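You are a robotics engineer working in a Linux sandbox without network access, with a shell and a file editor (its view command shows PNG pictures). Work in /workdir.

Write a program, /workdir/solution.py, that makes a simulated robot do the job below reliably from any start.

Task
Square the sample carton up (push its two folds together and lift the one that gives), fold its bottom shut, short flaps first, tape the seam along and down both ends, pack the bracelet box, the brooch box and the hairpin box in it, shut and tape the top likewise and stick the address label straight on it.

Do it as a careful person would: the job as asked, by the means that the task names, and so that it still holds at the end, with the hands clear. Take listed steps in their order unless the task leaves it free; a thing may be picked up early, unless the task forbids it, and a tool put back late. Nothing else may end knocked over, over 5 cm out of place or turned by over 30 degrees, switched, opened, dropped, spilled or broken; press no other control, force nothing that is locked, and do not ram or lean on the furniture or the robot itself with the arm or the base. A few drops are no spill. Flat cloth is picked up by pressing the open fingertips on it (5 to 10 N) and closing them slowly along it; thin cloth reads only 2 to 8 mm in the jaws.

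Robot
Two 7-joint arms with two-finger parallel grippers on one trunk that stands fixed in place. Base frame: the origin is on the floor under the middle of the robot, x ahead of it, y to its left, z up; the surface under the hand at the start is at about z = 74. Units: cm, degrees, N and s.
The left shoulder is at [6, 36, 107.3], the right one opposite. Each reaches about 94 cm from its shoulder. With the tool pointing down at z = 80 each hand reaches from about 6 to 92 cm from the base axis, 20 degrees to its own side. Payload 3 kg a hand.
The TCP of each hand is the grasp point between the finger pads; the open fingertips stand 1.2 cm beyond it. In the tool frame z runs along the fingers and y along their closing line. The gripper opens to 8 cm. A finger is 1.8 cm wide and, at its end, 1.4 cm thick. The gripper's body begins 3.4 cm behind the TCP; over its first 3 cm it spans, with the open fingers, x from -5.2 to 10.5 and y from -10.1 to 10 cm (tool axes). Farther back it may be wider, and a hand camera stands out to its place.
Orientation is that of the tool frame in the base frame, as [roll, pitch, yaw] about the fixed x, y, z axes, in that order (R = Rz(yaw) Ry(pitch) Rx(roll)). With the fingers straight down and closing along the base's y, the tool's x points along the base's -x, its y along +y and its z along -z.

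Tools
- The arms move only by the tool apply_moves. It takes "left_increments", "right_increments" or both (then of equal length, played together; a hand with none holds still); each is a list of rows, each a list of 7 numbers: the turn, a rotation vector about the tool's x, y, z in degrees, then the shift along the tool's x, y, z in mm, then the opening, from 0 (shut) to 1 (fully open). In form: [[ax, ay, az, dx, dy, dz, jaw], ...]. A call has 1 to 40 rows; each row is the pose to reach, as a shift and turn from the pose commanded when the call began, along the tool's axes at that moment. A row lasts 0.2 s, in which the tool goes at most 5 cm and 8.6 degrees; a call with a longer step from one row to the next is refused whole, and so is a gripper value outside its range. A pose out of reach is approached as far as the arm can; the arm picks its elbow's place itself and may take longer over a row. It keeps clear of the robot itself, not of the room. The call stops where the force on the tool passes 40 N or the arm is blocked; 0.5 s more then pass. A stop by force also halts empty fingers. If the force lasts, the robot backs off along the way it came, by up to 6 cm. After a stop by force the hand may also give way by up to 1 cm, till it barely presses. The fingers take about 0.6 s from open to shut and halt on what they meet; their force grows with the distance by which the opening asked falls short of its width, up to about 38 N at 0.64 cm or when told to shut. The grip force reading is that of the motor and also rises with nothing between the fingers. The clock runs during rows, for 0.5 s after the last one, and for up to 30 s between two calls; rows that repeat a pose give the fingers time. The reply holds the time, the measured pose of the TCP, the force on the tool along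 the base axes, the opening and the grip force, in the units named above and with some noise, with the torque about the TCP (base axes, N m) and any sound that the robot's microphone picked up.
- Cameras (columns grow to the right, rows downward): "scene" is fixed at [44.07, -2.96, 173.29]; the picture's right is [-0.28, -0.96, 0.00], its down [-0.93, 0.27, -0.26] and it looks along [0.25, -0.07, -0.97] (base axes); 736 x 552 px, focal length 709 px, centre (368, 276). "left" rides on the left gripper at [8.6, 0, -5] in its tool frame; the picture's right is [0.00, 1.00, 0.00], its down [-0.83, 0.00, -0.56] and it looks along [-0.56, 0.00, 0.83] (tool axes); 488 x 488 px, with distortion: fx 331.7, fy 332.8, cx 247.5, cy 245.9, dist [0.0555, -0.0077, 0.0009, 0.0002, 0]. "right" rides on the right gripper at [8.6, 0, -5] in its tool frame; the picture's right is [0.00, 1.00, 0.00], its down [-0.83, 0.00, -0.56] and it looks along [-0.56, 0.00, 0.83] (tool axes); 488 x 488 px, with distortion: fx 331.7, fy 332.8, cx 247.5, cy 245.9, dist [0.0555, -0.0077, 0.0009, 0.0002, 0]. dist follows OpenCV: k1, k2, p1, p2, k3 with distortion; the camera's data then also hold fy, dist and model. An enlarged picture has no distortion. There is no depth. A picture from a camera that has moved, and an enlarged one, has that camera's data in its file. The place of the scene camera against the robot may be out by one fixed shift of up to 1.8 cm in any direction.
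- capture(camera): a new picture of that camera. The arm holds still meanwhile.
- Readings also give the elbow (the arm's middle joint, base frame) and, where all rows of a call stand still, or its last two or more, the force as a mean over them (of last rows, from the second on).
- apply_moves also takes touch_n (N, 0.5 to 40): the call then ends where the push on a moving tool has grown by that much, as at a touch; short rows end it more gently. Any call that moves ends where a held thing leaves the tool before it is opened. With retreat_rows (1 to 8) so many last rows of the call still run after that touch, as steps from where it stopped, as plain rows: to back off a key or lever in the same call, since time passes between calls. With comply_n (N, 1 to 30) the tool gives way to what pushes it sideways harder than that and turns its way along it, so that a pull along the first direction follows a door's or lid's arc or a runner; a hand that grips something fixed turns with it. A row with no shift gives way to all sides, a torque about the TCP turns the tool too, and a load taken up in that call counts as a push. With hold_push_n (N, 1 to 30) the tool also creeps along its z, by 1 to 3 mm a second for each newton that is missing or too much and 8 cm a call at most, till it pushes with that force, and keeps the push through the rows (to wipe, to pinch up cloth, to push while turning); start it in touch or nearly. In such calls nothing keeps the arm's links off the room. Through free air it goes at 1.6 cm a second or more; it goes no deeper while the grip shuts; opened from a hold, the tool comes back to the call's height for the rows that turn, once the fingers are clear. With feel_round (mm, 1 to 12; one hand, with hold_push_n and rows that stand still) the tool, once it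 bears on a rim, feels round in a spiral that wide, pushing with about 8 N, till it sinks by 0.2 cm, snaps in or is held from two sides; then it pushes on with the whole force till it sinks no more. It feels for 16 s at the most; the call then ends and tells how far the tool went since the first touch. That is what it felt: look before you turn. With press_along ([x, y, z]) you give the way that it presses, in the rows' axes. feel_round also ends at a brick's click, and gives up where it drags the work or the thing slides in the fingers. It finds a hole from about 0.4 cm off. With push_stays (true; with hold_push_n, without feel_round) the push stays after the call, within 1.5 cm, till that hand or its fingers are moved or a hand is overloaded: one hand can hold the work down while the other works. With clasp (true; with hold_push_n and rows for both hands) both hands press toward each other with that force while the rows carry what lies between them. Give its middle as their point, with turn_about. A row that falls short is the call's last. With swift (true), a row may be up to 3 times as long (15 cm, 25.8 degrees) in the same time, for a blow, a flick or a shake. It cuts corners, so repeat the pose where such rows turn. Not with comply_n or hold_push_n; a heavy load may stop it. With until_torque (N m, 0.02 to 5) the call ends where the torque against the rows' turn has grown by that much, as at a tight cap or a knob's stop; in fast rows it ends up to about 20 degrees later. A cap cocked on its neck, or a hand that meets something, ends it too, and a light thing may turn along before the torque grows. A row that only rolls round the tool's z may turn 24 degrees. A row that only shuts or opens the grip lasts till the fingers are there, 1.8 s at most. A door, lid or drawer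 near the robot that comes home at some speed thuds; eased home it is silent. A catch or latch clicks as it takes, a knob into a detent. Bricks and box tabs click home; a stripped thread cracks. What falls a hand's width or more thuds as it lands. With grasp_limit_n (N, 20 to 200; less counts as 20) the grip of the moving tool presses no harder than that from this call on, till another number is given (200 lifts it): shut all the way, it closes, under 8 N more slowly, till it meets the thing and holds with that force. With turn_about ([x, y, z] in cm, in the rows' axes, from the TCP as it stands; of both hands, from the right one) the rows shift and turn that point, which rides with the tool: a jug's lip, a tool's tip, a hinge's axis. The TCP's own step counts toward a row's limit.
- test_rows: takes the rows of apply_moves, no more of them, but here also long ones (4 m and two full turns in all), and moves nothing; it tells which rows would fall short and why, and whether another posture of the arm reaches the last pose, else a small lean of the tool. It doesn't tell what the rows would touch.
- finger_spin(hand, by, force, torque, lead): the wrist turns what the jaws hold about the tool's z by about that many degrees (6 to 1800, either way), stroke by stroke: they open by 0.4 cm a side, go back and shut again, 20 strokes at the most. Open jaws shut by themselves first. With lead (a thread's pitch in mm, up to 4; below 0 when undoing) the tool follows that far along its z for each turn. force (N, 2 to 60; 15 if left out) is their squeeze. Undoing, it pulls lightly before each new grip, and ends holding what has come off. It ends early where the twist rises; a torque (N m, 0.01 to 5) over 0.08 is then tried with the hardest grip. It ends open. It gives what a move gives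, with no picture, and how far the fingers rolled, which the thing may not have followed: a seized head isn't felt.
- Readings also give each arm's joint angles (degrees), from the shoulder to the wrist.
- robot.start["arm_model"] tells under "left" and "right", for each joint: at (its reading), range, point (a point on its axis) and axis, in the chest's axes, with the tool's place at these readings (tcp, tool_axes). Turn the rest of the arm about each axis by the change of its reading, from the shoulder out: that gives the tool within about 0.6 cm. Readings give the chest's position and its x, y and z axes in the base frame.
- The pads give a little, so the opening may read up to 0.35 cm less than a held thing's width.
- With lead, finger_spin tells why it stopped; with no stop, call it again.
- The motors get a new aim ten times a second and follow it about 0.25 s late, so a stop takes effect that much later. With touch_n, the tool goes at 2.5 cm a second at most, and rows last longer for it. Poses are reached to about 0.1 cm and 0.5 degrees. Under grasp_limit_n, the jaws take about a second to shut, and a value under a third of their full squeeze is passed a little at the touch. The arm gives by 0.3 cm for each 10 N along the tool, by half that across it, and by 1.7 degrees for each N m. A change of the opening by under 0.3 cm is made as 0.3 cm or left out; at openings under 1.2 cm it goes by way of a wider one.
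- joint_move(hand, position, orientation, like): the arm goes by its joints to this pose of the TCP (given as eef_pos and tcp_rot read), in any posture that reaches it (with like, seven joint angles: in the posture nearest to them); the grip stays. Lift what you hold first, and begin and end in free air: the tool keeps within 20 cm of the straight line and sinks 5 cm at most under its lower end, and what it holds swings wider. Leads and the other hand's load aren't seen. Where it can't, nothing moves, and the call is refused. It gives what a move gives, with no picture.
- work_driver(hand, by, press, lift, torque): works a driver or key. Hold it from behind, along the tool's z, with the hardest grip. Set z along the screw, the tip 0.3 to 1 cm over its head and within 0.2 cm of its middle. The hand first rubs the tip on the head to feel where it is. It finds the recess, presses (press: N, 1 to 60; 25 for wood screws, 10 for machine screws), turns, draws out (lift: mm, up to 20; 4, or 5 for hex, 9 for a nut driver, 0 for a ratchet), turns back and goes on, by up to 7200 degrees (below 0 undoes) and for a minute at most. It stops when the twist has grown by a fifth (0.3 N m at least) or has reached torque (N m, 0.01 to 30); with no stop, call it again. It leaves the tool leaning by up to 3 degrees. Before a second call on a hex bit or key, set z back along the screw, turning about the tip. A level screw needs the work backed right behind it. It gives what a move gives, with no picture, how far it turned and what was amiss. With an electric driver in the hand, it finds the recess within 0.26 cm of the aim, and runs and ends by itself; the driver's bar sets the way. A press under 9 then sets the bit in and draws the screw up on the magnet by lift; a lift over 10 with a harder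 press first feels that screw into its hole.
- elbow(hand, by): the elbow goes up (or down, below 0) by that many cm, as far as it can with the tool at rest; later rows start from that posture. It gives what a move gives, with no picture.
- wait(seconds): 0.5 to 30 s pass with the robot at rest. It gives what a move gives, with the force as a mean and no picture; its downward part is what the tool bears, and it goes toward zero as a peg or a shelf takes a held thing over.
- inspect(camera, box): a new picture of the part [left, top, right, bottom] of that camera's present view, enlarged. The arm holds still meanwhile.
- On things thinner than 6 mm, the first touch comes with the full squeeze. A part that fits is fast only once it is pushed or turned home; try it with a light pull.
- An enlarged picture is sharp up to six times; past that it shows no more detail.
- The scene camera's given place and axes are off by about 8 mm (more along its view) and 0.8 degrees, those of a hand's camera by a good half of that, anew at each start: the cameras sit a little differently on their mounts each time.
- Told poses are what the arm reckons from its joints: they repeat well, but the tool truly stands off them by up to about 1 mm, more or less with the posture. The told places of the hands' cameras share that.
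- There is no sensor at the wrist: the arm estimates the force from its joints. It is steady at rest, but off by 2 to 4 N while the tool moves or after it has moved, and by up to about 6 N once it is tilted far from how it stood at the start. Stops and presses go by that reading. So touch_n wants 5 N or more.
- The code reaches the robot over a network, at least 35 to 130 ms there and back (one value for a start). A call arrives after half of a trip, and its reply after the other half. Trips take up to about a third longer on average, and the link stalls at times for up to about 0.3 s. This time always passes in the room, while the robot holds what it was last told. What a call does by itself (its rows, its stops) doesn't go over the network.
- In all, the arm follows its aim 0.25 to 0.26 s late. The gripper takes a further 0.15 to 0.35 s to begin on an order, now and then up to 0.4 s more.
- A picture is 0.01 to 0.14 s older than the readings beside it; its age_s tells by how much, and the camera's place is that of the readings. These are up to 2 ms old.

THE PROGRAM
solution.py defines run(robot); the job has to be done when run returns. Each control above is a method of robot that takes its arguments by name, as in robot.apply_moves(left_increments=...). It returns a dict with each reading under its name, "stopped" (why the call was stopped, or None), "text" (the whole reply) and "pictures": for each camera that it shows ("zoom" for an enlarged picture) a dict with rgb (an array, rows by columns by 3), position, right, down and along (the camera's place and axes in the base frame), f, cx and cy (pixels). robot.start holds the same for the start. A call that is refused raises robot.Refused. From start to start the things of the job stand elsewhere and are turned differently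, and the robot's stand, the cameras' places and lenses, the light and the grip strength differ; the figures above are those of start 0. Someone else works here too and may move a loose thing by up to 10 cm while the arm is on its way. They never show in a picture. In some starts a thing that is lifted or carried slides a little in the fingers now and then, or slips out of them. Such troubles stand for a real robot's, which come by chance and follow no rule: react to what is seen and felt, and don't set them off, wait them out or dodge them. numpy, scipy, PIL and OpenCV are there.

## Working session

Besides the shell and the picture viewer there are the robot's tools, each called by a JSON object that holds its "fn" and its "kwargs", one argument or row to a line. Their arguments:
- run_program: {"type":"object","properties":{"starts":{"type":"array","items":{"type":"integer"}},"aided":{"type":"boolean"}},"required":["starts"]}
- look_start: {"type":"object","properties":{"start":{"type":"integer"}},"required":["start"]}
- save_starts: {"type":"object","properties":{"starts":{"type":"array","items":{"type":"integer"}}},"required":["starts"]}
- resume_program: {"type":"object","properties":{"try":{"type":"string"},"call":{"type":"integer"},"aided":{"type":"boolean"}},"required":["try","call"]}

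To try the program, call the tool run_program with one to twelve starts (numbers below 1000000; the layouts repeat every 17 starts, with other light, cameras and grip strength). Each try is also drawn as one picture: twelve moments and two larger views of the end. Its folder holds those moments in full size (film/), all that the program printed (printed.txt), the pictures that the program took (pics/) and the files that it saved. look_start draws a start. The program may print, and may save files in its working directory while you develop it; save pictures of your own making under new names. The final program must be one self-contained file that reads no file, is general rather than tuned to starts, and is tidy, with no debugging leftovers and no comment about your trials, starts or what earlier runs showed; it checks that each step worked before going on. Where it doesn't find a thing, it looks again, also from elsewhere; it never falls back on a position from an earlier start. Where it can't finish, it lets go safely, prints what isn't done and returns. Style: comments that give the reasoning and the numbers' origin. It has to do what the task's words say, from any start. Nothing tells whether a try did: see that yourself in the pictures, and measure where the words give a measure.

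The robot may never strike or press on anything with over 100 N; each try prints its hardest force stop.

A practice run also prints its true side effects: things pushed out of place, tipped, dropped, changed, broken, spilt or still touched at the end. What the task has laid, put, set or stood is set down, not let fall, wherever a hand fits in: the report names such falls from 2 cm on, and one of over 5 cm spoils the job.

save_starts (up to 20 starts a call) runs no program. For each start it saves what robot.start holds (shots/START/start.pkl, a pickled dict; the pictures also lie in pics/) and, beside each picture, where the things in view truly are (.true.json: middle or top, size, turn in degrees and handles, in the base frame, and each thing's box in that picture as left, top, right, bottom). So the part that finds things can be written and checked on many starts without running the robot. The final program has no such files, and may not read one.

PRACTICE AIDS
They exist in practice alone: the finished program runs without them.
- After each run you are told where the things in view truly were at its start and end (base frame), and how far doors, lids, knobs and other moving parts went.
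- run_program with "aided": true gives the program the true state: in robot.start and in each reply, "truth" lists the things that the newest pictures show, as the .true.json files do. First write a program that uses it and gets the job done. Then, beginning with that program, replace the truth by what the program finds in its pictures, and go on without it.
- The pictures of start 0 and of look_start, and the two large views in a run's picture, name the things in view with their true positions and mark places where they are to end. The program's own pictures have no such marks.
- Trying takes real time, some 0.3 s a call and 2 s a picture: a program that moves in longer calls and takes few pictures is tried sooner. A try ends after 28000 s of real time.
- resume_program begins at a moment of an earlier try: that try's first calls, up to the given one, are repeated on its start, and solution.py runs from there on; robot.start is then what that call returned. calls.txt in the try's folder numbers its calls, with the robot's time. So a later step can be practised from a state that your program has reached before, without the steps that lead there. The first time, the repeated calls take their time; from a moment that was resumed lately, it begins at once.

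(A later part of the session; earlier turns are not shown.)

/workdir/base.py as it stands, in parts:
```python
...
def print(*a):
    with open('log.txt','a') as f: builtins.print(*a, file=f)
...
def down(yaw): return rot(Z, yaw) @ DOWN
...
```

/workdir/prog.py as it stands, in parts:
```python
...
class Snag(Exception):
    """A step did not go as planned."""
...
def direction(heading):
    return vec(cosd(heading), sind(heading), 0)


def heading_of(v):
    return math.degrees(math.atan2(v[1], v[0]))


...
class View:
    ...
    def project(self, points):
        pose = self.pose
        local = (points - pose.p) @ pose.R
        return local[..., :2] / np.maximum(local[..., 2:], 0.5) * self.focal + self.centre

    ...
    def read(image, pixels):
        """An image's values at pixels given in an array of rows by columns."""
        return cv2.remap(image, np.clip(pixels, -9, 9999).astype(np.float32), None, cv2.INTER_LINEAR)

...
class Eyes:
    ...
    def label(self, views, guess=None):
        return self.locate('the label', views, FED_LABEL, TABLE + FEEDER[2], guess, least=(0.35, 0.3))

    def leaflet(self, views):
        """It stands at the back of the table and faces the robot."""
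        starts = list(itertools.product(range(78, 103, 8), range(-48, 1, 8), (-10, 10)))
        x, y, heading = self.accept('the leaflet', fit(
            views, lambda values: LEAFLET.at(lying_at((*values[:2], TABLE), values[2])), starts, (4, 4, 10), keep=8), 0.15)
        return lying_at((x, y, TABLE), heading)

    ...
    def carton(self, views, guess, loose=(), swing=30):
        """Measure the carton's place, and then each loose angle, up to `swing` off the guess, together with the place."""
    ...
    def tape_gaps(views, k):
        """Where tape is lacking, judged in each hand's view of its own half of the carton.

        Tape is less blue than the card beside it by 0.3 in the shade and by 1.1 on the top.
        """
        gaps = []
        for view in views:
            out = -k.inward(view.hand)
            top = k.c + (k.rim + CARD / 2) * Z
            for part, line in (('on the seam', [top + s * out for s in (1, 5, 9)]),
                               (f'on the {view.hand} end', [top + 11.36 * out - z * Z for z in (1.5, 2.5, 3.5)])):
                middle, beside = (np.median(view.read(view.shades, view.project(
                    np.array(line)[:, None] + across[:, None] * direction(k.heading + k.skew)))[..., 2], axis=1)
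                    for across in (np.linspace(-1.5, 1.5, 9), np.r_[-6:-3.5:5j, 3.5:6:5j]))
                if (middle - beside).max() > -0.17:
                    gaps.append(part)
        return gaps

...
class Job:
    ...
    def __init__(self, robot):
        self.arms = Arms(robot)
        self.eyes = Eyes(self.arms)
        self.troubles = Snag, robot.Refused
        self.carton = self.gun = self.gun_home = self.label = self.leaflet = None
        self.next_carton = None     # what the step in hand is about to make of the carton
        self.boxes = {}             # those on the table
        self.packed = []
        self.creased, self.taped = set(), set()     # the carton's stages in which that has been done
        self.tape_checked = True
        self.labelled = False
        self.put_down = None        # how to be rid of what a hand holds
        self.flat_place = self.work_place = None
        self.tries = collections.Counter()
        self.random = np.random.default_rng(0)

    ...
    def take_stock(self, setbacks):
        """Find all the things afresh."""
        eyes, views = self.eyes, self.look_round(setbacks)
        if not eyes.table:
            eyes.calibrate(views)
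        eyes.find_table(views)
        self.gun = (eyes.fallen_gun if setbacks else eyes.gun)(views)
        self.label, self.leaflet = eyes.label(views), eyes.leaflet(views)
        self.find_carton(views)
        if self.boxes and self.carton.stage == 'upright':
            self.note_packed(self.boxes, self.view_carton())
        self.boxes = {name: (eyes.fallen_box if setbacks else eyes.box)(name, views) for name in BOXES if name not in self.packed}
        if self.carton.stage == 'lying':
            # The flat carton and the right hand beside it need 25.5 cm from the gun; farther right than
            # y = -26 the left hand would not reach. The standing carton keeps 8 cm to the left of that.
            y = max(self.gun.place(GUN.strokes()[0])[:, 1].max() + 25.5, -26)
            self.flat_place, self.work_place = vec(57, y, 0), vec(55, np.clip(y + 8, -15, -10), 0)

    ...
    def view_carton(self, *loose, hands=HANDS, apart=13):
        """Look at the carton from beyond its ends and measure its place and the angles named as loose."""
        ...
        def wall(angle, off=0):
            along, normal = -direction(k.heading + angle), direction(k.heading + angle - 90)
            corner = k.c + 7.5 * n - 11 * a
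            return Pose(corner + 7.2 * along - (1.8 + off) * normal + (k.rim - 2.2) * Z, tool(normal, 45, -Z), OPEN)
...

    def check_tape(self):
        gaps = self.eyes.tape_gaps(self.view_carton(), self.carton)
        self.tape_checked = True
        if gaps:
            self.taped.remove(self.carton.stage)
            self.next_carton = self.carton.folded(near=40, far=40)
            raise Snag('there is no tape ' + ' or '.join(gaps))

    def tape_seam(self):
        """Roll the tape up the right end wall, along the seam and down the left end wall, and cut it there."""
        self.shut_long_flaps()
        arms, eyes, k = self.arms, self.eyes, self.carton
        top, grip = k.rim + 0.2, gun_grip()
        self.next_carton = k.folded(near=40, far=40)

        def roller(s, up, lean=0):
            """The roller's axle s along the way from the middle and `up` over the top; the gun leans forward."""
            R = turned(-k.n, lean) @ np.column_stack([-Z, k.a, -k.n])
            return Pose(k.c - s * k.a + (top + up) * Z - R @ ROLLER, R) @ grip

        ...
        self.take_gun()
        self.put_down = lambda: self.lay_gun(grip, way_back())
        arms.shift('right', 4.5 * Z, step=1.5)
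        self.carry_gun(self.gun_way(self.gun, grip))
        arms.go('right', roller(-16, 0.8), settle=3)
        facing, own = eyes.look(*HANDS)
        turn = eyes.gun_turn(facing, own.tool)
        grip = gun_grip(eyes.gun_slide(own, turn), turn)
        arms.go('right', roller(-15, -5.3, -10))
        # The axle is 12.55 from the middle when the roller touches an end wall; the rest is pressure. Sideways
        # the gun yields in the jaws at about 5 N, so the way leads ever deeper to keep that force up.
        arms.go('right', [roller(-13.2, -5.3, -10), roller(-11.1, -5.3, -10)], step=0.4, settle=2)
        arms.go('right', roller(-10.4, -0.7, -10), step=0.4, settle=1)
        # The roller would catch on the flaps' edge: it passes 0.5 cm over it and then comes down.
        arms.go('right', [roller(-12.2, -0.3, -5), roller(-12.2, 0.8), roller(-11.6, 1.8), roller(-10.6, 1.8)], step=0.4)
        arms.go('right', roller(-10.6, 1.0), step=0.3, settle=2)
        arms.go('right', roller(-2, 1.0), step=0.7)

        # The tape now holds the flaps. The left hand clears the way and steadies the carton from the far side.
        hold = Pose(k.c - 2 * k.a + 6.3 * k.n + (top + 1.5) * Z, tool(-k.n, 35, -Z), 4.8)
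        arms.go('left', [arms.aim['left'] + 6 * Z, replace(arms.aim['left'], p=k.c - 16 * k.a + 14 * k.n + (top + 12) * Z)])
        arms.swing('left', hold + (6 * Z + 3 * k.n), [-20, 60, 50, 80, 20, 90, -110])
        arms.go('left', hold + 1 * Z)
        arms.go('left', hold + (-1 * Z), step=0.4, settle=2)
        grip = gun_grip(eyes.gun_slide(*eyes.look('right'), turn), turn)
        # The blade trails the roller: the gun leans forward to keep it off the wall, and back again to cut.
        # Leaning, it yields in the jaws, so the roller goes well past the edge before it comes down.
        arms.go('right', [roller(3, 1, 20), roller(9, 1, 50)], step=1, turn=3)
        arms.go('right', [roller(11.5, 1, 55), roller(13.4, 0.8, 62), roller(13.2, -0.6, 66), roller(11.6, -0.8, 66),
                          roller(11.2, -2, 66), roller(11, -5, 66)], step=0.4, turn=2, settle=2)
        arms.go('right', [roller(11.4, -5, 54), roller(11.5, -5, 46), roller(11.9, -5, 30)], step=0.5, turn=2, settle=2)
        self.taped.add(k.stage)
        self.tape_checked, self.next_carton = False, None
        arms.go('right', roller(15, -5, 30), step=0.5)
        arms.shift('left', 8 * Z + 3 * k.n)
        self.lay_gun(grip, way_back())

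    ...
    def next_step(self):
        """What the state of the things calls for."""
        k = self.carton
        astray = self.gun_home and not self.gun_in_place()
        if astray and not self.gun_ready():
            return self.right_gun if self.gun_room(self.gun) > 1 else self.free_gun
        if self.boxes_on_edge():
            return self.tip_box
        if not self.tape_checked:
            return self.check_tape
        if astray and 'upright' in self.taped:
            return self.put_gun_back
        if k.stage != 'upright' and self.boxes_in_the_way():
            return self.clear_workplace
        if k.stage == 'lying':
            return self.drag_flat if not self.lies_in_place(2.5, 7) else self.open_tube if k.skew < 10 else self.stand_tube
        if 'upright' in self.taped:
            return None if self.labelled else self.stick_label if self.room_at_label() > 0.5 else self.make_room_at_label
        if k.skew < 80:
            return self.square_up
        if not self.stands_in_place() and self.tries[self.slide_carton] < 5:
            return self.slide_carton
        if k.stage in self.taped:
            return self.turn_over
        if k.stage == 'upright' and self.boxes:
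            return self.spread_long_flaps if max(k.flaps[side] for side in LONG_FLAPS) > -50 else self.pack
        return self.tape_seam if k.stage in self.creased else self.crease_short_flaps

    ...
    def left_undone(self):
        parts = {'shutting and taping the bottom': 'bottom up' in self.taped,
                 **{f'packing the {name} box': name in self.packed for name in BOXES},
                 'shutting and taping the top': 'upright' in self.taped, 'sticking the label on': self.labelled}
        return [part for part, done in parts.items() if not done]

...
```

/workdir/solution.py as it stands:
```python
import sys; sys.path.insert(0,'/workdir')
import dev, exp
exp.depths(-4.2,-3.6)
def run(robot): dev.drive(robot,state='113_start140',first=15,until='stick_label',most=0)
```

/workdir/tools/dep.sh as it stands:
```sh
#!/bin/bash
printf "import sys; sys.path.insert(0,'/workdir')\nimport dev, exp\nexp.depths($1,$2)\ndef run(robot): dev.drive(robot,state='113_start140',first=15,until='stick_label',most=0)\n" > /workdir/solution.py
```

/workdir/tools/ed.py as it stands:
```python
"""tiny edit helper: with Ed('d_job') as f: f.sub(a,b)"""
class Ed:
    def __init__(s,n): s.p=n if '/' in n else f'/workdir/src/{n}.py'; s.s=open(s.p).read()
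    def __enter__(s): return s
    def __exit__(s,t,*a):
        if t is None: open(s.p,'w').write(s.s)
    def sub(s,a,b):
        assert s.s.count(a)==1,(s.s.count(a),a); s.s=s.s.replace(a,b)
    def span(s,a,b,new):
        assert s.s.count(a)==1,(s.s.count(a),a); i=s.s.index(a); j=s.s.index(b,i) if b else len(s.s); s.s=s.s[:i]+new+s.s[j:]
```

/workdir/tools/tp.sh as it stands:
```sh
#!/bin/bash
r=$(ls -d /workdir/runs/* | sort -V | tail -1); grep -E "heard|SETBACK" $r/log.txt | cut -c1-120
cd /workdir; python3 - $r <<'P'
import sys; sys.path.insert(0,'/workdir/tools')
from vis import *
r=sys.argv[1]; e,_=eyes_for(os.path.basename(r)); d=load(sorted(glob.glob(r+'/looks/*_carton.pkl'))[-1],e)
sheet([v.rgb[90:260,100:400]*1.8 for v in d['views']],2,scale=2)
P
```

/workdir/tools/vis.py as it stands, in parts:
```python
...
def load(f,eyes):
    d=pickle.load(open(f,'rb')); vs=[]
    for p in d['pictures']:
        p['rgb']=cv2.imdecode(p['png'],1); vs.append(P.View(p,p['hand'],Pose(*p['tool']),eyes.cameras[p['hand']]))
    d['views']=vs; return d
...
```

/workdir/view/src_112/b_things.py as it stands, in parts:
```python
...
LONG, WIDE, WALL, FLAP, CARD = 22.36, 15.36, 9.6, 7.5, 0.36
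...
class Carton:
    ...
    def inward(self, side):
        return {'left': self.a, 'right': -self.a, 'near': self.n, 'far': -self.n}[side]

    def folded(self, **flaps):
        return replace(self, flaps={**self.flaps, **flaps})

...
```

{"fn": "resume_program", "kwargs": {
  "try": "113_start140",
  "call": 302,
  "aided": true
}}

```text
start 140: the program ran to its end; ended at 779 s after 28 calls; force stops 0; side effects: sample carton back top is still touched; sample carton front top is still touched; picture: runs/116_start140/film.png
truly, at the start (base frame, cm): sample carton middle [66.5, -14.0, 74.2], turned -93.0 degrees; bracelet box middle [68.0, 6.8, 75.6], turned 150.0 degrees; sample carton inside top [62.3, -13.8, 81.8], turned -93.0 degrees; brooch box middle [51.8, 11.8, 75.8], turned -61.0 degrees; hairpin box middle [51.0, 26.4, 75.5], turned 151.0 degrees; address label middle [78.5, 17.6, 81.5], turned -98.0 degrees; sample carton back bottom flap middle [57.1, -28.5, 75.1], turned to 0.0 degrees (shut 90.0, open 0.0); sample carton front bottom flap middle [57.9, -13.5, 74.2], turned to 0.0 degrees (shut 90.0, open 0.0); sample carton back wall middle [65.7, -29.0, 75.1], turned to 178.0 degrees (shut 90.0, open 0.0); sample carton left bottom flap middle [58.5, -10.1, 74.8], turned to 0.0 degrees (shut 90.0, open 0.0); sample carton left wall middle [66.7, -10.5, 74.8], turned to 2.0 degrees (shut 90.0, open 0.0); sample carton back top flap middle [74.3, -29.5, 75.1], turned to 0.0 degrees (shut 90.0, open 0.0); label feeder middle [81.0, 17.2, 77.7], turned -98.0 degrees; sample carton front top flap middle [75.2, -14.5, 74.2], turned to 0.0 degrees (shut 90.0, open 0.0); sample carton left top flap middle [75.0, -11.0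, 74.8], turned to 0.0 degrees (shut 90.0, open 0.0); blue tape gun middle [68.7, -51.2, 76.9], turned 13.0 degrees
truly, at the end (base frame, cm): sample carton middle [61.0, -6.1, 79.0], turned -59.0 degrees; bracelet box middle [54.5, -10.4, 79.7], turned -59.0 degrees; address label middle [78.5, 17.6, 81.5], turned -98.0 degrees; sample carton left top flap middle [50.9, -3.9, 83.1], turned to 94.1 degrees (shut 90.0, open 0.0); blue tape gun middle [67.9, -51.4, 76.9], turned 11.0 degrees; sample carton front top flap middle [57.7, -8.1, 83.9], turned to 88.3 degrees (shut 90.0, open 0.0); sample carton back top flap middle [51.4, -12.6, 83.9], turned to 88.5 degrees (shut 90.0, open 0.0); sample carton back wall middle [48.1, -14.6, 79.0], turned to 92.6 degrees (shut 90.0, open 0.0); sample carton right top flap middle [58.2, -16.8, 82.9], turned to 97.1 degrees (shut 90.0, open 0.0); sample carton right bottom flap middle [58.2, -16.7, 74.6], turned to 89.8 degrees (shut 90.0, open 0.0); sample carton right wall middle [60.3, -19.9, 79.0], turned to 87.4 degrees (shut 90.0, open 0.0); label feeder middle [81.0, 17.2, 77.7], turned -98.0 degrees
truly, parts that move: sample carton back bottom flap turns from 90 (shut) to 0 (open) degrees: 0 at the start, 0 to 90.3 on the way, 90.1 at the end; sample carton front bottom flap turns from 90 (shut) to 0 (open) degrees: 0 at the start, 0 to 90.3 on the way, 90.1 at the end; sample carton back wall turns from 90 (shut) to 0 (open) degrees: 178 at the start, 92.6 to 178 on the way, 92.6 at the end; sample carton left bottom flap turns from 90 (shut) to 0 (open) degrees: 0 at the start, 0 to 90 on the way, 89.9 at the end; sample carton left wall turns from 90 (shut) to 0 (open) degrees: 2 at the start, 2 to 87.4 on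 the way, 87.4 at the end; sample carton back top flap turns from 90 (shut) to 0 (open) degrees: 0 at the start, -77.7 to 90.5 on the way, 88.5 at the end; sample carton front top flap turns from 90 (shut) to 0 (open) degrees: 0 at the start, -72.3 to 90.4 on the way, 88.3 at the end; sample carton left top flap turns from 90 (shut) to 0 (open) degrees: 0 at the start, 0 to 94.1 on the way, 94.1 at the end
Setback: stopped in row 3 (right hand): the held thing left the tool; the commanded pose is now the measured one
```

```bash
cd /workdir; tools/tp.sh
```

```text
!! SETBACK #330 stopped in row 3 (right hand): the held thing left the tool; the commanded pose is now the measured one 
```

```bash
cd /workdir; tail -9 runs/116*/log.txt | cut -c1-150; sed -i 's/most=0/most=1/' tools/dep.sh; tools/dep.sh -4.2 -3.6
```

```text
#324 a R[65.0 -53.5 87.8] F[0 0 -0] w4.8 
   gun [60.0 -54.8] [0 0 14] err[-0.0 0.1] -0.1 e0.65 c0.44 
#326 a R[65.1 -53.6 81.2] F[0 -0 -1] w4.8 
#327 a R[65.0 -53.6 77.8] F[0 0 -0] w4.8 
#328 a R[65.0 -53.6 77.0] F[-2 -1 4] w4.8 
#329 a R[65.1 -53.6 76.9] F[-1 -2 5] w2.2/40 
#330 a R[65.1 -53.6 81.2] F[-0 0 -1] w0.0/31 in row 3 (right hand): the held thing left the tool; the commanded pose is now the measured one
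!! SETBACK #330 stopped in row 3 (right hand): the held thing left the tool; the commanded pose is now the measured one shift:242 go:235
HALT 330
```

{"fn": "resume_program", "kwargs": {
  "try": "113_start140",
  "call": 302,
  "aided": true
}}

```text
start 140: the program ran to its end; ended at 879 s after 72 calls; force stops 0; side effects: none; picture: runs/117_start140/film.png
truly, at the start (base frame, cm): sample carton middle [66.5, -14.0, 74.2], turned -93.0 degrees; bracelet box middle [68.0, 6.8, 75.6], turned 150.0 degrees; sample carton inside top [62.3, -13.8, 81.8], turned -93.0 degrees; brooch box middle [51.8, 11.8, 75.8], turned -61.0 degrees; hairpin box middle [51.0, 26.4, 75.5], turned 151.0 degrees; address label middle [78.5, 17.6, 81.5], turned -98.0 degrees; sample carton back bottom flap middle [57.1, -28.5, 75.1], turned to 0.0 degrees (shut 90.0, open 0.0); sample carton front bottom flap middle [57.9, -13.5, 74.2], turned to 0.0 degrees (shut 90.0, open 0.0); sample carton back wall middle [65.7, -29.0, 75.1], turned to 178.0 degrees (shut 90.0, open 0.0); sample carton left bottom flap middle [58.5, -10.1, 74.8], turned to 0.0 degrees (shut 90.0, open 0.0); sample carton left wall middle [66.7, -10.5, 74.8], turned to 2.0 degrees (shut 90.0, open 0.0); sample carton back top flap middle [74.3, -29.5, 75.1], turned to 0.0 degrees (shut 90.0, open 0.0); label feeder middle [81.0, 17.2, 77.7], turned -98.0 degrees; sample carton front top flap middle [75.2, -14.5, 74.2], turned to 0.0 degrees (shut 90.0, open 0.0); sample carton left top flap middle [75.0, -11.0, 74.8], turned to 0.0 degrees (shut 90.0, open 0.0); blue tape gun middle [68.7, -51.2, 76.9], turned 13.0 degrees
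truly, at the end (base frame, cm): sample carton middle [60.7, -6.2, 79.0], turned -59.0 degrees; address label middle [78.5, 17.6, 81.5], turned -98.0 degrees; sample carton left top flap middle [50.6, -4.1, 83.1], turned to 94.0 degrees (shut 90.0, open 0.0); sample carton right top flap middle [58.0, -16.8, 82.9], turned to 97.2 degrees (shut 90.0, open 0.0); sample carton back top flap middle [51.2, -12.7, 83.8], turned to 90.5 degrees (shut 90.0, open 0.0); sample carton front top flap middle [57.4, -8.2, 83.8], turned to 90.4 degrees (shut 90.0, open 0.0); sample carton right wall middle [60.1, -20.0, 79.0], turned to 87.4 degrees (shut 90.0, open 0.0); sample carton left wall middle [48.5, -0.9, 79.0], turned to 87.4 degrees (shut 90.0, open 0.0); sample carton back wall middle [47.9, -14.7, 79.0], turned to 92.6 degrees (shut 90.0, open 0.0); blue tape gun middle [68.7, -51.0, 76.9], turned 13.0 degrees; leaflet middle [99.8, -21.3, 87.3], turned -91.0 degrees
truly, parts that move: sample carton back bottom flap turns from 90 (shut) to 0 (open) degrees: 0 at the start, 0 to 90.3 on the way, 90 at the end; sample carton front bottom flap turns from 90 (shut) to 0 (open) degrees: 0 at the start, 0 to 90.3 on the way, 90 at the end; sample carton back wall turns from 90 (shut) to 0 (open) degrees: 178 at the start, 92.6 to 178 on the way, 92.6 at the end; sample carton left bottom flap turns from 90 (shut) to 0 (open) degrees: 0 at the start, 0 to 90 on the way, 89.9 at the end; sample carton left wall turns from 90 (shut) to 0 (open) degrees: 2 at the start, 2 to 87.4 on the way, 87.4 at the end; sample carton back top flap turns from 90 (shut) to 0 (open) degrees: 0 at the start, -77.7 to 90.5 on the way, 90.5 at the end; sample carton front top flap turns from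 90 (shut) to 0 (open) degrees: 0 at the start, -72.3 to 90.4 on the way, 90.4 at the end; sample carton left top flap turns from 90 (shut) to 0 (open) degrees: 0 at the start, 0 to 94.1 on the way, 94 at the end
```

```bash
cd /workdir; tools/tp.sh
```

```text
#341 a R[63.1 -25.8 97.0] F[4 -6 -3] w2.2/40  heard: rip
#342 a R[62.8 -25.1 100.4] F[5 -6 -5] w2.3/40  heard: rip, rip
#344 a R[61.0 -22.4 103.5] F[1 -2 13] w2.2/40  heard: rip
#345 a R[56.6 -15.1 103.5] F[1 -4 14] w2.2/41  heard: rip, rip
#351 a R[43.2 7.2 99.1] F[-1 -0 1] w2.2/40  heard: rip, rip, rip, rip
#352 a R[39.9 12.3 91.0] F[-6 8 -2] w2.3/40  heard: rip, rip, rip
#353 a R[39.9 12.2 90.7] F[-6 8 -2] w2.3/41  heard: snap, rip
#354 a R[44.4 5.0 97.6] F[-2 4 -4] w2.3/40  heard: snap, rip, snap, rip, snap, rip, snap
```

```bash
cd /workdir; python3 - <<'E'
import pickle,numpy as np
np.set_printoptions(precision=2,suppress=True,linewidth=170)
R=pickle.load(open('/workdir/view/tape_stats.pk','rb'))
for r in R:
    if r[0]=='113_start139' and r[2]=='check': print(r[1],r[4][[1,3]].reshape(2,9))
for w in (2,3,4,6):
  for agg in (np.min,np.mean):
    o=[]
    for step in('check','creas'):
        B=np.array([r[4] for r in R if r[2]==step])[:,[1,3]]; v=agg(w*B[...,1]-B[...,2],axis=-1); o.append(np.sort(v.ravel())[:5] if step=='check' else np.sort(v.ravel())[-3:])
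    print(w,agg.__name__,*o)
E
```

```text
0286 [[ 0.14  0.06 -0.33  0.04  0.07 -0.49  0.11  0.07 -0.3 ]
 [-0.19  0.13 -0.77 -0.17  0.12 -0.74 -0.14  0.11 -0.68]]
0524 [[ 0.08  0.06 -0.24  0.13  0.04 -0.14  0.12  0.06 -0.2 ]
 [-0.07  0.1  -0.54 -0.05  0.1  -0.49 -0.03  0.09 -0.43]]
0620 [[ 0.12  0.07 -0.23  0.12  0.05 -0.12  0.13  0.05 -0.11]
 [-0.08  0.11 -0.52 -0.03  0.09 -0.44 -0.02  0.1  -0.43]]
0749 [[ 0.08  0.06 -0.18  0.14  0.04 -0.16  0.21  0.05 -0.04]
 [-0.07  0.1  -0.5  -0.04  0.1  -0.46 -0.03  0.1  -0.42]]
2 min [0.14 0.21 0.22 0.31 0.36] [0.05 0.06 0.08]
2 mean [0.23 0.27 0.3  0.39 0.4 ] [0.14 0.16 0.16]
3 min [0.19 0.26 0.27 0.37 0.4 ] [0.06 0.06 0.08]
3 mean [0.28 0.33 0.35 0.45 0.46] [0.16 0.17 0.19]
4 min [0.24 0.3  0.32 0.43 0.45] [0.06 0.06 0.08]
4 mean [0.33 0.38 0.4  0.52 0.52] [0.18 0.19 0.22]
6 min [0.33 0.38 0.43 0.54 0.55] [0.07 0.09 0.09]
6 mean [0.43 0.5  0.5  0.64 0.65] [0.22 0.23 0.27]
```

```bash
cd /workdir; PYTHONPATH=tools python3 - <<'E'
from ed import Ed
with Ed('c_eyes') as f:
    f.span("""        Tape is less blue than the card beside it""","""        return gaps""",'''        Tape is redder and less blue than the card beside it. In the shade of an end wall that is still
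        worth 0.3 or more by the weights below, while bare card stays under 0.1.
        """
        def tan(view, line, across):
            points = np.array(line)[:, None] + across[:, None] * direction(k.heading + k.skew)
            return np.median(view.read(view.shades, view.project(points)), axis=1) @ (0, 5, -1)
        gaps = []
        for view in views:
            out = -k.inward(view.hand)
            top = k.c + (k.rim + CARD / 2) * Z
            for part, line in (('on the seam', [top + s * out for s in (1, 5, 9)]),
                               (f'on the {view.hand} end', [top + 11.36 * out - z * Z for z in (1.5, 2.5, 3.5)])):
                if min(tan(view, line, np.linspace(-1.5, 1.5, 9)) - tan(view, line, np.r_[-6:-3.5:5j, 3.5:6:5j])) < 0.18:
                    gaps.append(part)
''')
with Ed('d_job') as f:
    f.sub("""        self.tape_checked = True
        self.labelled = False
""","""        self.tape_gaps = {}         # for each of them, once it has been checked
        self.labelled = False
""")
    f.span("    def check_tape(self):","    def tape_seam",'''    def check_tape(self):
        """Where the tape has not taken, the seam is taped again, twice at the most."""
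        stage = self.carton.stage
        gaps = self.tape_gaps[stage] = self.eyes.tape_gaps(self.view_carton(), self.carton)
        self.tries[stage] += 1
        if gaps and self.tries[stage] < 3:
            self.taped.remove(stage)
            del self.tape_gaps[stage]
            self.next_carton = self.carton.folded(near=40, far=40)
            raise Snag('there is no tape ' + ' or '.join(gaps))

''')
    f.sub("self.tape_checked, self.next_carton = False, None","self.next_carton = None")
    f.sub("if not self.tape_checked:","if k.stage in self.taped and k.stage not in self.tape_gaps:")
    f.sub("""'shutting and taping the bottom': 'bottom up' in self.taped,""","""'shutting and taping the bottom': self.tape_gaps.get('bottom up') == [],""")
    f.sub("""'shutting and taping the top': 'upright' in self.taped,""","""'shutting and taping the top': self.tape_gaps.get('upright') == [],""")
    f.sub("""        self.label, self.leaflet = eyes.label(views), eyes.leaflet(views)
""","""        # These two may be hidden by the carton later on. The label is looked at again before it is taken.
        with contextlib.suppress(*[Snag] if self.leaflet else []):
            self.label, self.leaflet = eyes.label(views), eyes.leaflet(views)
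""")
    f.sub("""        arms.go('right', roller(-15, -5.3, -10))
""","""        # The tape reaches 4.3 cm down each end wall; the two strips would meet at 5.
        arms.go('right', roller(-15, -4.3, -10))
""")
    f.sub("[roller(-13.2, -5.3, -10), roller(-11.1, -5.3, -10)]","[roller(-13.2, -4.3, -10), roller(-11.1, -4.3, -10)]")
    f.sub("""        # Leaning, it yields in the jaws, so the roller goes well past the edge before it comes down.
""","""        # Leaning, it yields in the jaws: the roller must go well past the edge, and runs 1.3 cm lower on the wall.
""")
    f.sub("roller(11.2, -2, 66), roller(11, -5, 66)]","roller(11.2, -2, 66), roller(11, -3, 66)]")
    f.sub("[roller(11.4, -5, 54), roller(11.5, -5, 46), roller(11.9, -5, 30)]","[roller(11.4, -3, 54), roller(11.5, -3, 46), roller(11.9, -3, 30)]")
    f.sub("roller(15, -5, 30)","roller(15, -3, 30)")
    f.sub("""        if astray and 'upright' in self.taped:
""","""        # Turned more than 50 degrees from the arm's bearing, the gun cannot be taken in the posture for taping.
        if astray and ('upright' in self.taped or self.gun.heading - heading_of(self.gun.p - SHOULDER['right']) > 50):
""")
E
cat src/b_things.py; awk 'length>120' src/*.py | wc -l;  awk 'length>130' src/*.py | wc -l
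```

```text
# ---------------------------------------------------------------- the things' shapes

@dataclass
class Shape:
    """What a camera sees of a thing: solid blocks (pose of the middle, size), further lines, spots of one colour.

    covers are blocks that only hide what lies behind them.
    """
    blocks: list
    lines: list = ()
    colour: str = 'wood'
    spots: np.ndarray = field(default_factory=lambda: np.zeros((0, 3)))
    covers: list = ()

    def at(self, pose):
        return Shape([(pose @ block, size) for block, size in self.blocks], [pose.place(line) for line in self.lines],
                     self.colour, pose.place(self.spots), [(pose @ block, size) for block, size in self.covers])

    def strokes(self):
        """The two ends of every short piece of the edges."""
        lines = [pose.place(line) for pose, size in self.blocks for line in block_edges(*size)] + list(self.lines)
        return np.vstack([line[:-1] for line in lines]), np.vstack([line[1:] for line in lines])

    def hides(self, points, eye):
        """Whether a block lies between each point and the eye."""
        hidden = np.zeros(len(points), bool)
        for pose, size in (*self.blocks, *self.covers):
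            start, ray, half = (points - pose.p) @ pose.R, (eye - points) @ pose.R + 1e-9, np.asarray(size) / 2 - 0.02
            crossings = np.sort([(-half - start) / ray, (half - start) / ray], axis=0)
            hidden |= np.maximum(crossings[0].max(axis=1), 0) < np.minimum(crossings[1].min(axis=1), 1)
        return hidden


@functools.cache
def block_edges(*size):
    return [np.linspace(corner, corner + size[axis] * np.eye(3)[axis], round(size[axis]) + 1)
            for corner in np.array(list(itertools.product((-0.5, 0.5), repeat=3))) * size
            for axis in range(3) if corner[axis] < 0 and size[axis] > 1]


def block(middle, size):
    return lying_at(middle, 0), size


def ring(middle, radius, start=0, end=360):
    angles = np.linspace(start, end, round(radius * (end - start) / 45) + 5)
    return np.array([middle + radius * direction(angle) for angle in angles])


def polygon(corners):
    return np.vstack([np.linspace(a, b, round(np.linalg.norm(b - a)) + 1) for a, b in zip(corners, corners[1:] + corners[:1])])


def spots(middle, length, width, count=6):
    steps = np.linspace(-0.5, 0.5, count)
    return np.array([middle + vec(length * x, width * y, 0) for x in steps for y in steps])


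# Colours, as the logarithms of red over green and of blue over green, less those of the table's wood.
PALETTE = {'wood': (0, 0), 'card': (0.11, -0.17), 'print': (0.32, -0.23), 'tape': (0.24, -0.68), 'red': (1.0, 0),
           'white': (-0.13, 0.26), 'blue': (-0.48, 0.62), 'bracelet': (0.3, 1.1), 'brooch': (-0.21, 0.03),
           'hairpin': (-0.09, -0.19)}

# The carton, measured between the middles of its card: hinge to hinge, wall height, flap length, thickness.
LONG, WIDE, WALL, FLAP, CARD = 22.36, 15.36, 9.6, 7.5, 0.36
SHORT_FLAPS, LONG_FLAPS = ('left', 'right'), ('near', 'far')

# Gift boxes: length, width, height. A box's axes run along these three from its middle.
BOXES = {'bracelet': vec(10.5, 5.0, 3.2), 'brooch': vec(7.5, 5.2, 3.6), 'hairpin': vec(9.5, 4.4, 3.0)}

# The tape gun's axes: from the handle's middle toward the nose, to the roll's side, and away from the steel plate.
ROLL, ROLLER = vec(13.0, 2.65, 0), vec(23.2, -3.2, 0)       # their middles; the radii are 5.35 and 1.2
NOSE_TIP = vec(24.4, 0, -2.9)       # how far the nose and the plate stand out
TAIL = vec(-3.4, 0, 0)
HANDLE = block((0.7, 0, 0), (12.85, 2.0, 2.45))
PLATE = polygon([vec(u, v, -2.9) for u, v in ((5.3, 4), (16, 4), (24.2, -3.2), (23.5, -4.2), (19, -3.1), (5.3, -1.55))])
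GUN_BODY = block((14.85, 1.8, -0.25), (19.1, 12.4, 5.3))
GUN_OUTLINE = np.vstack([ring(ROLL, 5.35), PLATE, np.linspace(-5.7 * X, 5 * X, 6)])
GUN_LEVEL = TABLE + 2.9     # the handle's height when it lies on its plate

# Its blue parts are the handle and the roll's hub. Three crossed blocks stand for the round roll.
GUN = Shape([HANDLE], [ring(ROLL + w * Z, radius) for w in (2.4, -2.4) for radius in (5.35, 3.64)]
            + [ring(ROLLER + (0.3, 0.1, 2.4), 1.2), PLATE], 'blue',
            np.vstack([spots(ROLL + 2.4 * Z, 4.4, 4.4, 4)] + [spots(out * Z, 10, 1, 4) @ turned(X, angle) for angle, out in (
                (0, 1.25), (90, 1.02), (180, 1.25), (270, 1.02))]),
            [(lying_at(ROLL, angle), (7.5, 7.5, 4.8)) for angle in (0, 30, 60)] + [block((11, 1.2, -2.7), (11.4, 5.5, 0.4))])
# Seen from ahead, the tape's two edges on their way to the roller.
GUN_NOSE = Shape([], [np.linspace((19, -4.2, w), (23.2, -4.4, w), 9) for w in (-2.4, 2.4)], 'tape',
                 spots(0 * X, 2.5, 4, 4) @ turned(X, 90) + (21.8, -4.4, 0))


def on_its_plate(gun):
    return gun.R[2, 2] > cosd(5) and gun.p[2] < GUN_LEVEL + 1


def gun_grip(slide=0.0, turn=0.0):
    """The hand's pose in the gun's axes. It leans so that the handle's tail bears on it: the gun is nose-heavy.

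    The jaws leave the gun free to slide along itself and to turn about that tail.
    """
    tail = vec(-3.2, 0, 1.2)
    return Pose(tail + slide * X, turned(Y, turn)) @ Pose(vec(5.27, 0, 0.08) - tail, tool(X, 27, X))


# The label lies on its feeder and overhangs it. Its axes: from its middle away from the overhang, to the left, up.
LABEL, FEEDER = vec(11.4, 7.6), vec(11.8, 12.0, 7.5)
BARE_LABEL = Shape([block((0, 0, 0), (11.6, 7.7, 0.06))], (), 'white', spots(0.05 * Z, 10.4, 6.6))
FED_LABEL = replace(BARE_LABEL, blocks=BARE_LABEL.blocks + [block((3.05, 0, -3.87), (10.75, 11.8, 7.25))])

# The leaflet is a tent of card. Its axes: from the middle of its front edge to the back, to the left, up.
PANEL = Pose(vec(4.82, 0, 13.25), turned(Y, -70))
LEAFLET = Shape([(PANEL, (28.2, 42, 0.1))], (), 'white', PANEL.place(spots(0.1 * Z, 26, 40, 12)))

# The open fingers' sharp edges, in the tool's axes: the tip, both sides of the light back, and the dark pad's foot.
FINGERS = Shape([], [np.linspace(*np.multiply(ends, (1, side, 1)), 12) for side in (-1, 1) for ends in (
    ((0.9, 4.2, 1), (0.9, 5.3, 1)), ((0.9, 4.9, 0.9), (0.9, 4.9, -0.5)), ((0.9, 5.4, 0.9), (0.9, 5.4, -0.5)),
    ((0.9, 4.9, -0.5), (-0.9, 4.9, -0.5)))])


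def box_shape(name, on_side=False):
    """A box shows its lid, which ends half a centimetre over the table. It has its colour all round."""
    length, width, height = BOXES[name]
    top = spots(width / 2 * Z, length - 1, height - 1) @ turned(X, 90) if on_side else spots(height / 2 * Z, length - 1, width - 1)
    return Shape([block((0, 0, 0.2), (length, width, height - 0.6))], (), name, top)


@dataclass
class Carton:
    """Where the carton is and how it is folded.

    It lies (on a long wall), stands bottom up (on its open top flaps) or stands upright (on its shut bottom).
    a runs along the seam from the left end to the right one, n across it to the far side.
    skew is the angle from a to the end walls. flaps are the upper four: 0 stands open, 90 is shut.
    """
    c: np.ndarray
    heading: float
    stage: str = 'lying'
    skew: float = 2.0
    flaps: dict = field(default_factory=lambda: dict.fromkeys(SHORT_FLAPS + LONG_FLAPS, 0.0))

    @property
    def a(self):
        return direction(self.heading)

    @property
    def n(self):
        return direction(self.heading + 90)

    @property
    def rim(self):
        """Height of the long flaps' hinges; the short flaps hinge one thickness lower."""
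        return TABLE + WALL + (FLAP + 0.1 if self.stage == 'bottom up' else CARD / 2)

    @property
    def height(self):
        if self.stage == 'lying':
            return TABLE + CARD + WIDE * sind(self.skew)
        return self.rim + FLAP * max(0, *(cosd(angle) for angle in self.flaps.values()))

    @property
    def loose(self):
        """The angles that may have changed and that can be seen."""
        if self.skew < 80:
            return ('skew',)
        return LONG_FLAPS if self.flaps['near'] > 20 else ('skew',) + SHORT_FLAPS + LONG_FLAPS

    def inward(self, side):
        return {'left': self.a, 'right': -self.a, 'near': self.n, 'far': -self.n}[side]

    def folded(self, **flaps):
        return replace(self, flaps={**self.flaps, **flaps})

    def shape(self):
        """Four walls with a flap at either end; the hinges between the walls lie on their inner faces."""
        lower = 90 if self.stage == 'upright' else 0
        across, blocks = direction(self.skew), []
        for side, along, middle, length in (('near', X, -7.5 * across, 22), ('far', -X, 7.5 * across, 22),
                                            ('left', -across, -11 * X, 15), ('right', across, 11 * X, 15)):
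            inward = np.cross(Z, along)
            wall = Pose(middle - CARD / 2 * inward, np.column_stack([along, inward, Z]))
            height = WALL - 2 * CARD * (side in SHORT_FLAPS)
            blocks.append((wall, (length - 0.2, CARD, height)))
            for up, angle in ((1, self.flaps[side]), (-1, lower)):
                hinge = Pose(up * height / 2 * Z, turned(X, -up * angle))
                blocks.append((wall @ hinge @ lying_at(up * FLAP / 2 * Z, 0), (length - 2 * CARD, CARD, FLAP)))
        if self.stage == 'lying':
            # The far wall is on top and shows its print.
            return Shape(blocks, (), 'print', spots(0 * X, 9, 4) @ turned(X, 90) + 7.5 * across + CARD * Y).at(
                Pose(self.c + (TABLE + CARD + 7.5 * sind(self.skew)) * Z, np.column_stack([self.a, Z, -self.n])))
        return Shape(blocks).at(lying_at(self.c + (self.rim - WALL / 2) * Z, self.heading))

    def solids(self):
        """Blocks that a hand has to keep clear of."""
        size = vec(LONG + CARD, WIDE + CARD, self.rim - TABLE)
        body = [(lying_at(self.c + (TABLE + size[2] / 2) * Z, self.heading), size)] if self.skew > 80 else []
        return self.shape().blocks + body

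    def on_flap(self, side, angle, out, face):
        """A point on a long flap at this angle, `out` from its hinge, on its inner (1) or outer (-1) face."""
        m = self.inward(side)
        along, normal = m * sind(angle) + Z * cosd(angle), m * cosd(angle) - Z * sind(angle)
        return self.c - WIDE / 2 * m + self.rim * Z + out * along + face * CARD / 2 * normal
43
7
```

```bash
cd /workdir; PYTHONPATH=tools python3 - <<'E'
from ed import Ed
with Ed('d_job') as f:
    f.sub("""        # These two may be hidden by the carton later on. The label is looked at again before it is taken.
        with contextlib.suppress(*[Snag] if self.leaflet else []):
            self.label, self.leaflet = eyes.label(views), eyes.leaflet(views)
""","""        try:
            self.label, self.leaflet = eyes.label(views), eyes.leaflet(views)
        except Snag:
            # Later on the carton may hide them. The label is looked at again before it is taken.
            if not self.label:
                raise
""")
E
python3 -c "import dev"; awk 'length>120 {print FILENAME": "FNR": "$0}' src/*.py | cut -c1-175; python3 -m pyflakes prog.py 2>&1 | head
```

```text
src/a_base.py: 267:         self.follow({hand: self.column(hand, self.aim[hand], z) for hand in hands if self.aim[hand].p[2] < z - 1}, step=4.5)
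src/a_base.py: 326:         return [Pose(start.p + t * (goal.p - start.p), turned(Z, t * spin) @ start.R @ cv2.Rodrigues(t * lean)[0], start.gap)
src/a_base.py: 332:         points = np.vstack([part - pose.p[2] * Z for pose in way for part in (pose.place(load), self.outline(hand, pose))])
src/a_base.py: 355:         # The wrist's housing begins 11 cm behind the TCP, on the side of the shoulder; the forearm bulges toward the other arm.
src/b_things.py: 53:     return np.vstack([np.linspace(a, b, round(np.linalg.norm(b - a)) + 1) for a, b in zip(corners, corners[1:] + corners[:1])])
src/b_things.py: 86:             np.vstack([spots(ROLL + 2.4 * Z, 4.4, 4.4, 4)] + [spots(out * Z, 10, 1, 4) @ turned(X, angle) for angle, out in (
src/b_things.py: 88:             [(lying_at(ROLL, angle), (7.5, 7.5, 4.8)) for angle in (0, 30, 60)] + [block((11, 1.2, -2.7), (11.4, 5.5, 0.4))])
src/b_things.py: 125:     top = spots(width / 2 * Z, length - 1, height - 1) @ turned(X, 90) if on_side else spots(height / 2 * Z, length - 1, width - 1)
src/c_eyes.py: 70:             cues = np.dstack([edge / (strength * (crest + 0.04))[..., None], cv2.GaussianBlur(self.shows(colour), (0, 0), blur)])
src/c_eyes.py: 117:         motion = np.array([points] + [(points_of(shape_of(values + step)) - points) / 0.1 for step in 0.1 * np.eye(len(values))])
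src/c_eyes.py: 133:             self.layers.append((view, view.cues(pixels, shape.colour), local.astype(np.float32), weights[seen].astype(np.float32)))
src/c_eyes.py: 174:             lever = np.max([np.linalg.norm(local[1:], axis=2).max(axis=1) for *_, local, _ in overlay.layers] or [1], axis=0)
src/c_eyes.py: 183:         fits.append(Fit(values, edges + colour - 0.15 * overlay.length, edges / overlay.length, 2 * colour / overlay.length))
src/c_eyes.py: 194:         return [View(self.arms.call('capture', camera=hand)['pictures'][hand], hand, self.arms.pose(hand), self.cameras[hand])
src/c_eyes.py: 200:         """Before the robot there is mostly bare table and the flat carton. Wood is the tint that explains most of both."""
src/c_eyes.py: 251:             gaps = [(one.on_plane(here, TABLE) - two.on_plane(there, TABLE))[:, :2] for one, here, two, there in matches]
src/c_eyes.py: 328:         pose = pose_of(self.accept(what, fit(views, lambda values: shape.at(pose_of(values)), starts, (4, 4, 18)), *least))
src/c_eyes.py: 386:                          [(*rough.p, roll, *rough.angles[1:]) for roll in range(0, 360, 30)], (3, 3, 3, 18, 15, 15), keep=6)
src/c_eyes.py: 399:             views, lambda values: LEAFLET.at(lying_at((*values[:2], TABLE), values[2])), starts, (4, 4, 10), keep=8), 0.15)
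src/c_eyes.py: 407:         pose = self.locate('the carton', views, k.shape().at(lying_at(-TABLE * Z, 0)), TABLE, mark=7.5 * X, least=(0.2, 0.05))
src/c_eyes.py: 423:         """Measure the carton's place, and then each loose angle, up to `swing` off the guess, together with the place."""
src/c_eyes.py: 428:                 return moved if not name else replace(moved, skew=values[3]) if name == 'skew' else moved.folded(**{name: values[3]})
src/c_eyes.py: 432:                 starts = [(*place, start) for start in np.unique(np.clip(angle + np.arange(-swing, swing + 1, 15), least, most))]
src/c_eyes.py: 463:                 if min(tan(view, line, np.linspace(-1.5, 1.5, 9)) - tan(view, line, np.r_[-6:-3.5:5j, 3.5:6:5j])) < 0.18:
src/d_job.py: 36:         """Three views from each hand. After a setback they come from other places, and more cover the carton's top and the table's ends."""
src/d_job.py: 45:             arms.hop({hand: Pose(vec(x + shift, -19 + side * y, z), tool(X, lean, -direction(-side * (yaw + turn))), OPEN)
src/d_job.py: 66:         self.boxes = {name: (eyes.fallen_box if setbacks else eyes.box)(name, views) for name in BOXES if name not in self.packed}
src/d_job.py: 134:         """A hand's pose in the box's axes: `inset` from one end, leaning toward the other, tips `depth` below the lid."""
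src/d_job.py: 179:                         for hand, enough in (('left', 1.5), ('right', 0.5)) for grip in self.parking_grips(name)), key=first)
src/d_job.py: 183:             return (min(self.spot_quality(name, spot, work), 2) + 3 * min(self.room_for(hand, spot @ grip, blocks) - 1, 0)
src/d_job.py: 364:         return np.linalg.norm(self.carton.c - self.flat_place) < distance and abs(wrap(self.carton.heading + 90)) < angle
src/d_job.py: 466:         arms.hop({'left': wall(was.skew, 3.5).at_height(108), 'right': pinch + (5 * Z + 2 * a)}, 110, {'left': self.ELBOW_IN})
src/d_job.py: 608:         ways = {hand: [at(hand, angle) for angle in np.linspace(k.flaps[side] - 5, 90, 13)] for hand, side in sides.items()}
src/d_job.py: 669:         self.arms.hop({'right': pose + 18 * Z}, 104, {'right': [bearing - 50, 45, 38, 120, -90, 10, bearing - 120 - self.gun.heading]})
src/d_job.py: 718:             room = min(self.room_for('right', pose, others), 2 * clearance(hand, own), 6 * (hand[:, 2].min() - TABLE), 2.5)
src/d_job.py: 786:         arms.go('right', [arms.aim['right'] + (-5 * arms.aim['right'].R[:, 2]), laid.opened(OPEN) + (16 * Z + 8 * ahead)], settle=2)
src/d_job.py: 840:         arms.go('right', [roller(-12.2, -0.3, -5), roller(-12.2, 0.8), roller(-11.6, 1.8), roller(-10.6, 1.8)], step=0.4)
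src/d_job.py: 846:         arms.go('left', [arms.aim['left'] + 6 * Z, replace(arms.aim['left'], p=k.c - 16 * k.a + 14 * k.n + (top + 12) * Z)])
src/d_job.py: 910:         arms.hop({'left': pose + (9 * Z - 6 * u)}, 102, {'left': [-heading_of(pose.p - SHOULDER['left']) - 40, 58, 48, 95, -125, 35, 12]})
src/d_job.py: 931:             return tip_at(k.c + WIDE / 4 * k.n + along * k.a + (top + up) * Z, tool(-k.a, lean, k.a), 0.9 * (lean > 0), 3.2)
src/d_job.py: 965:             return self.drag_flat if not self.lies_in_place(2.5, 7) else self.open_tube if k.skew < 10 else self.stand_tube
src/d_job.py: 967:             return None if self.labelled else self.stick_label if self.room_at_label() > 0.5 else self.make_room_at_label
src/d_job.py: 998:                  'shutting and taping the top': self.tape_gaps.get('upright') == [], 'sticking the label on': self.labelled}
python3.13: No module named pyflakes
```

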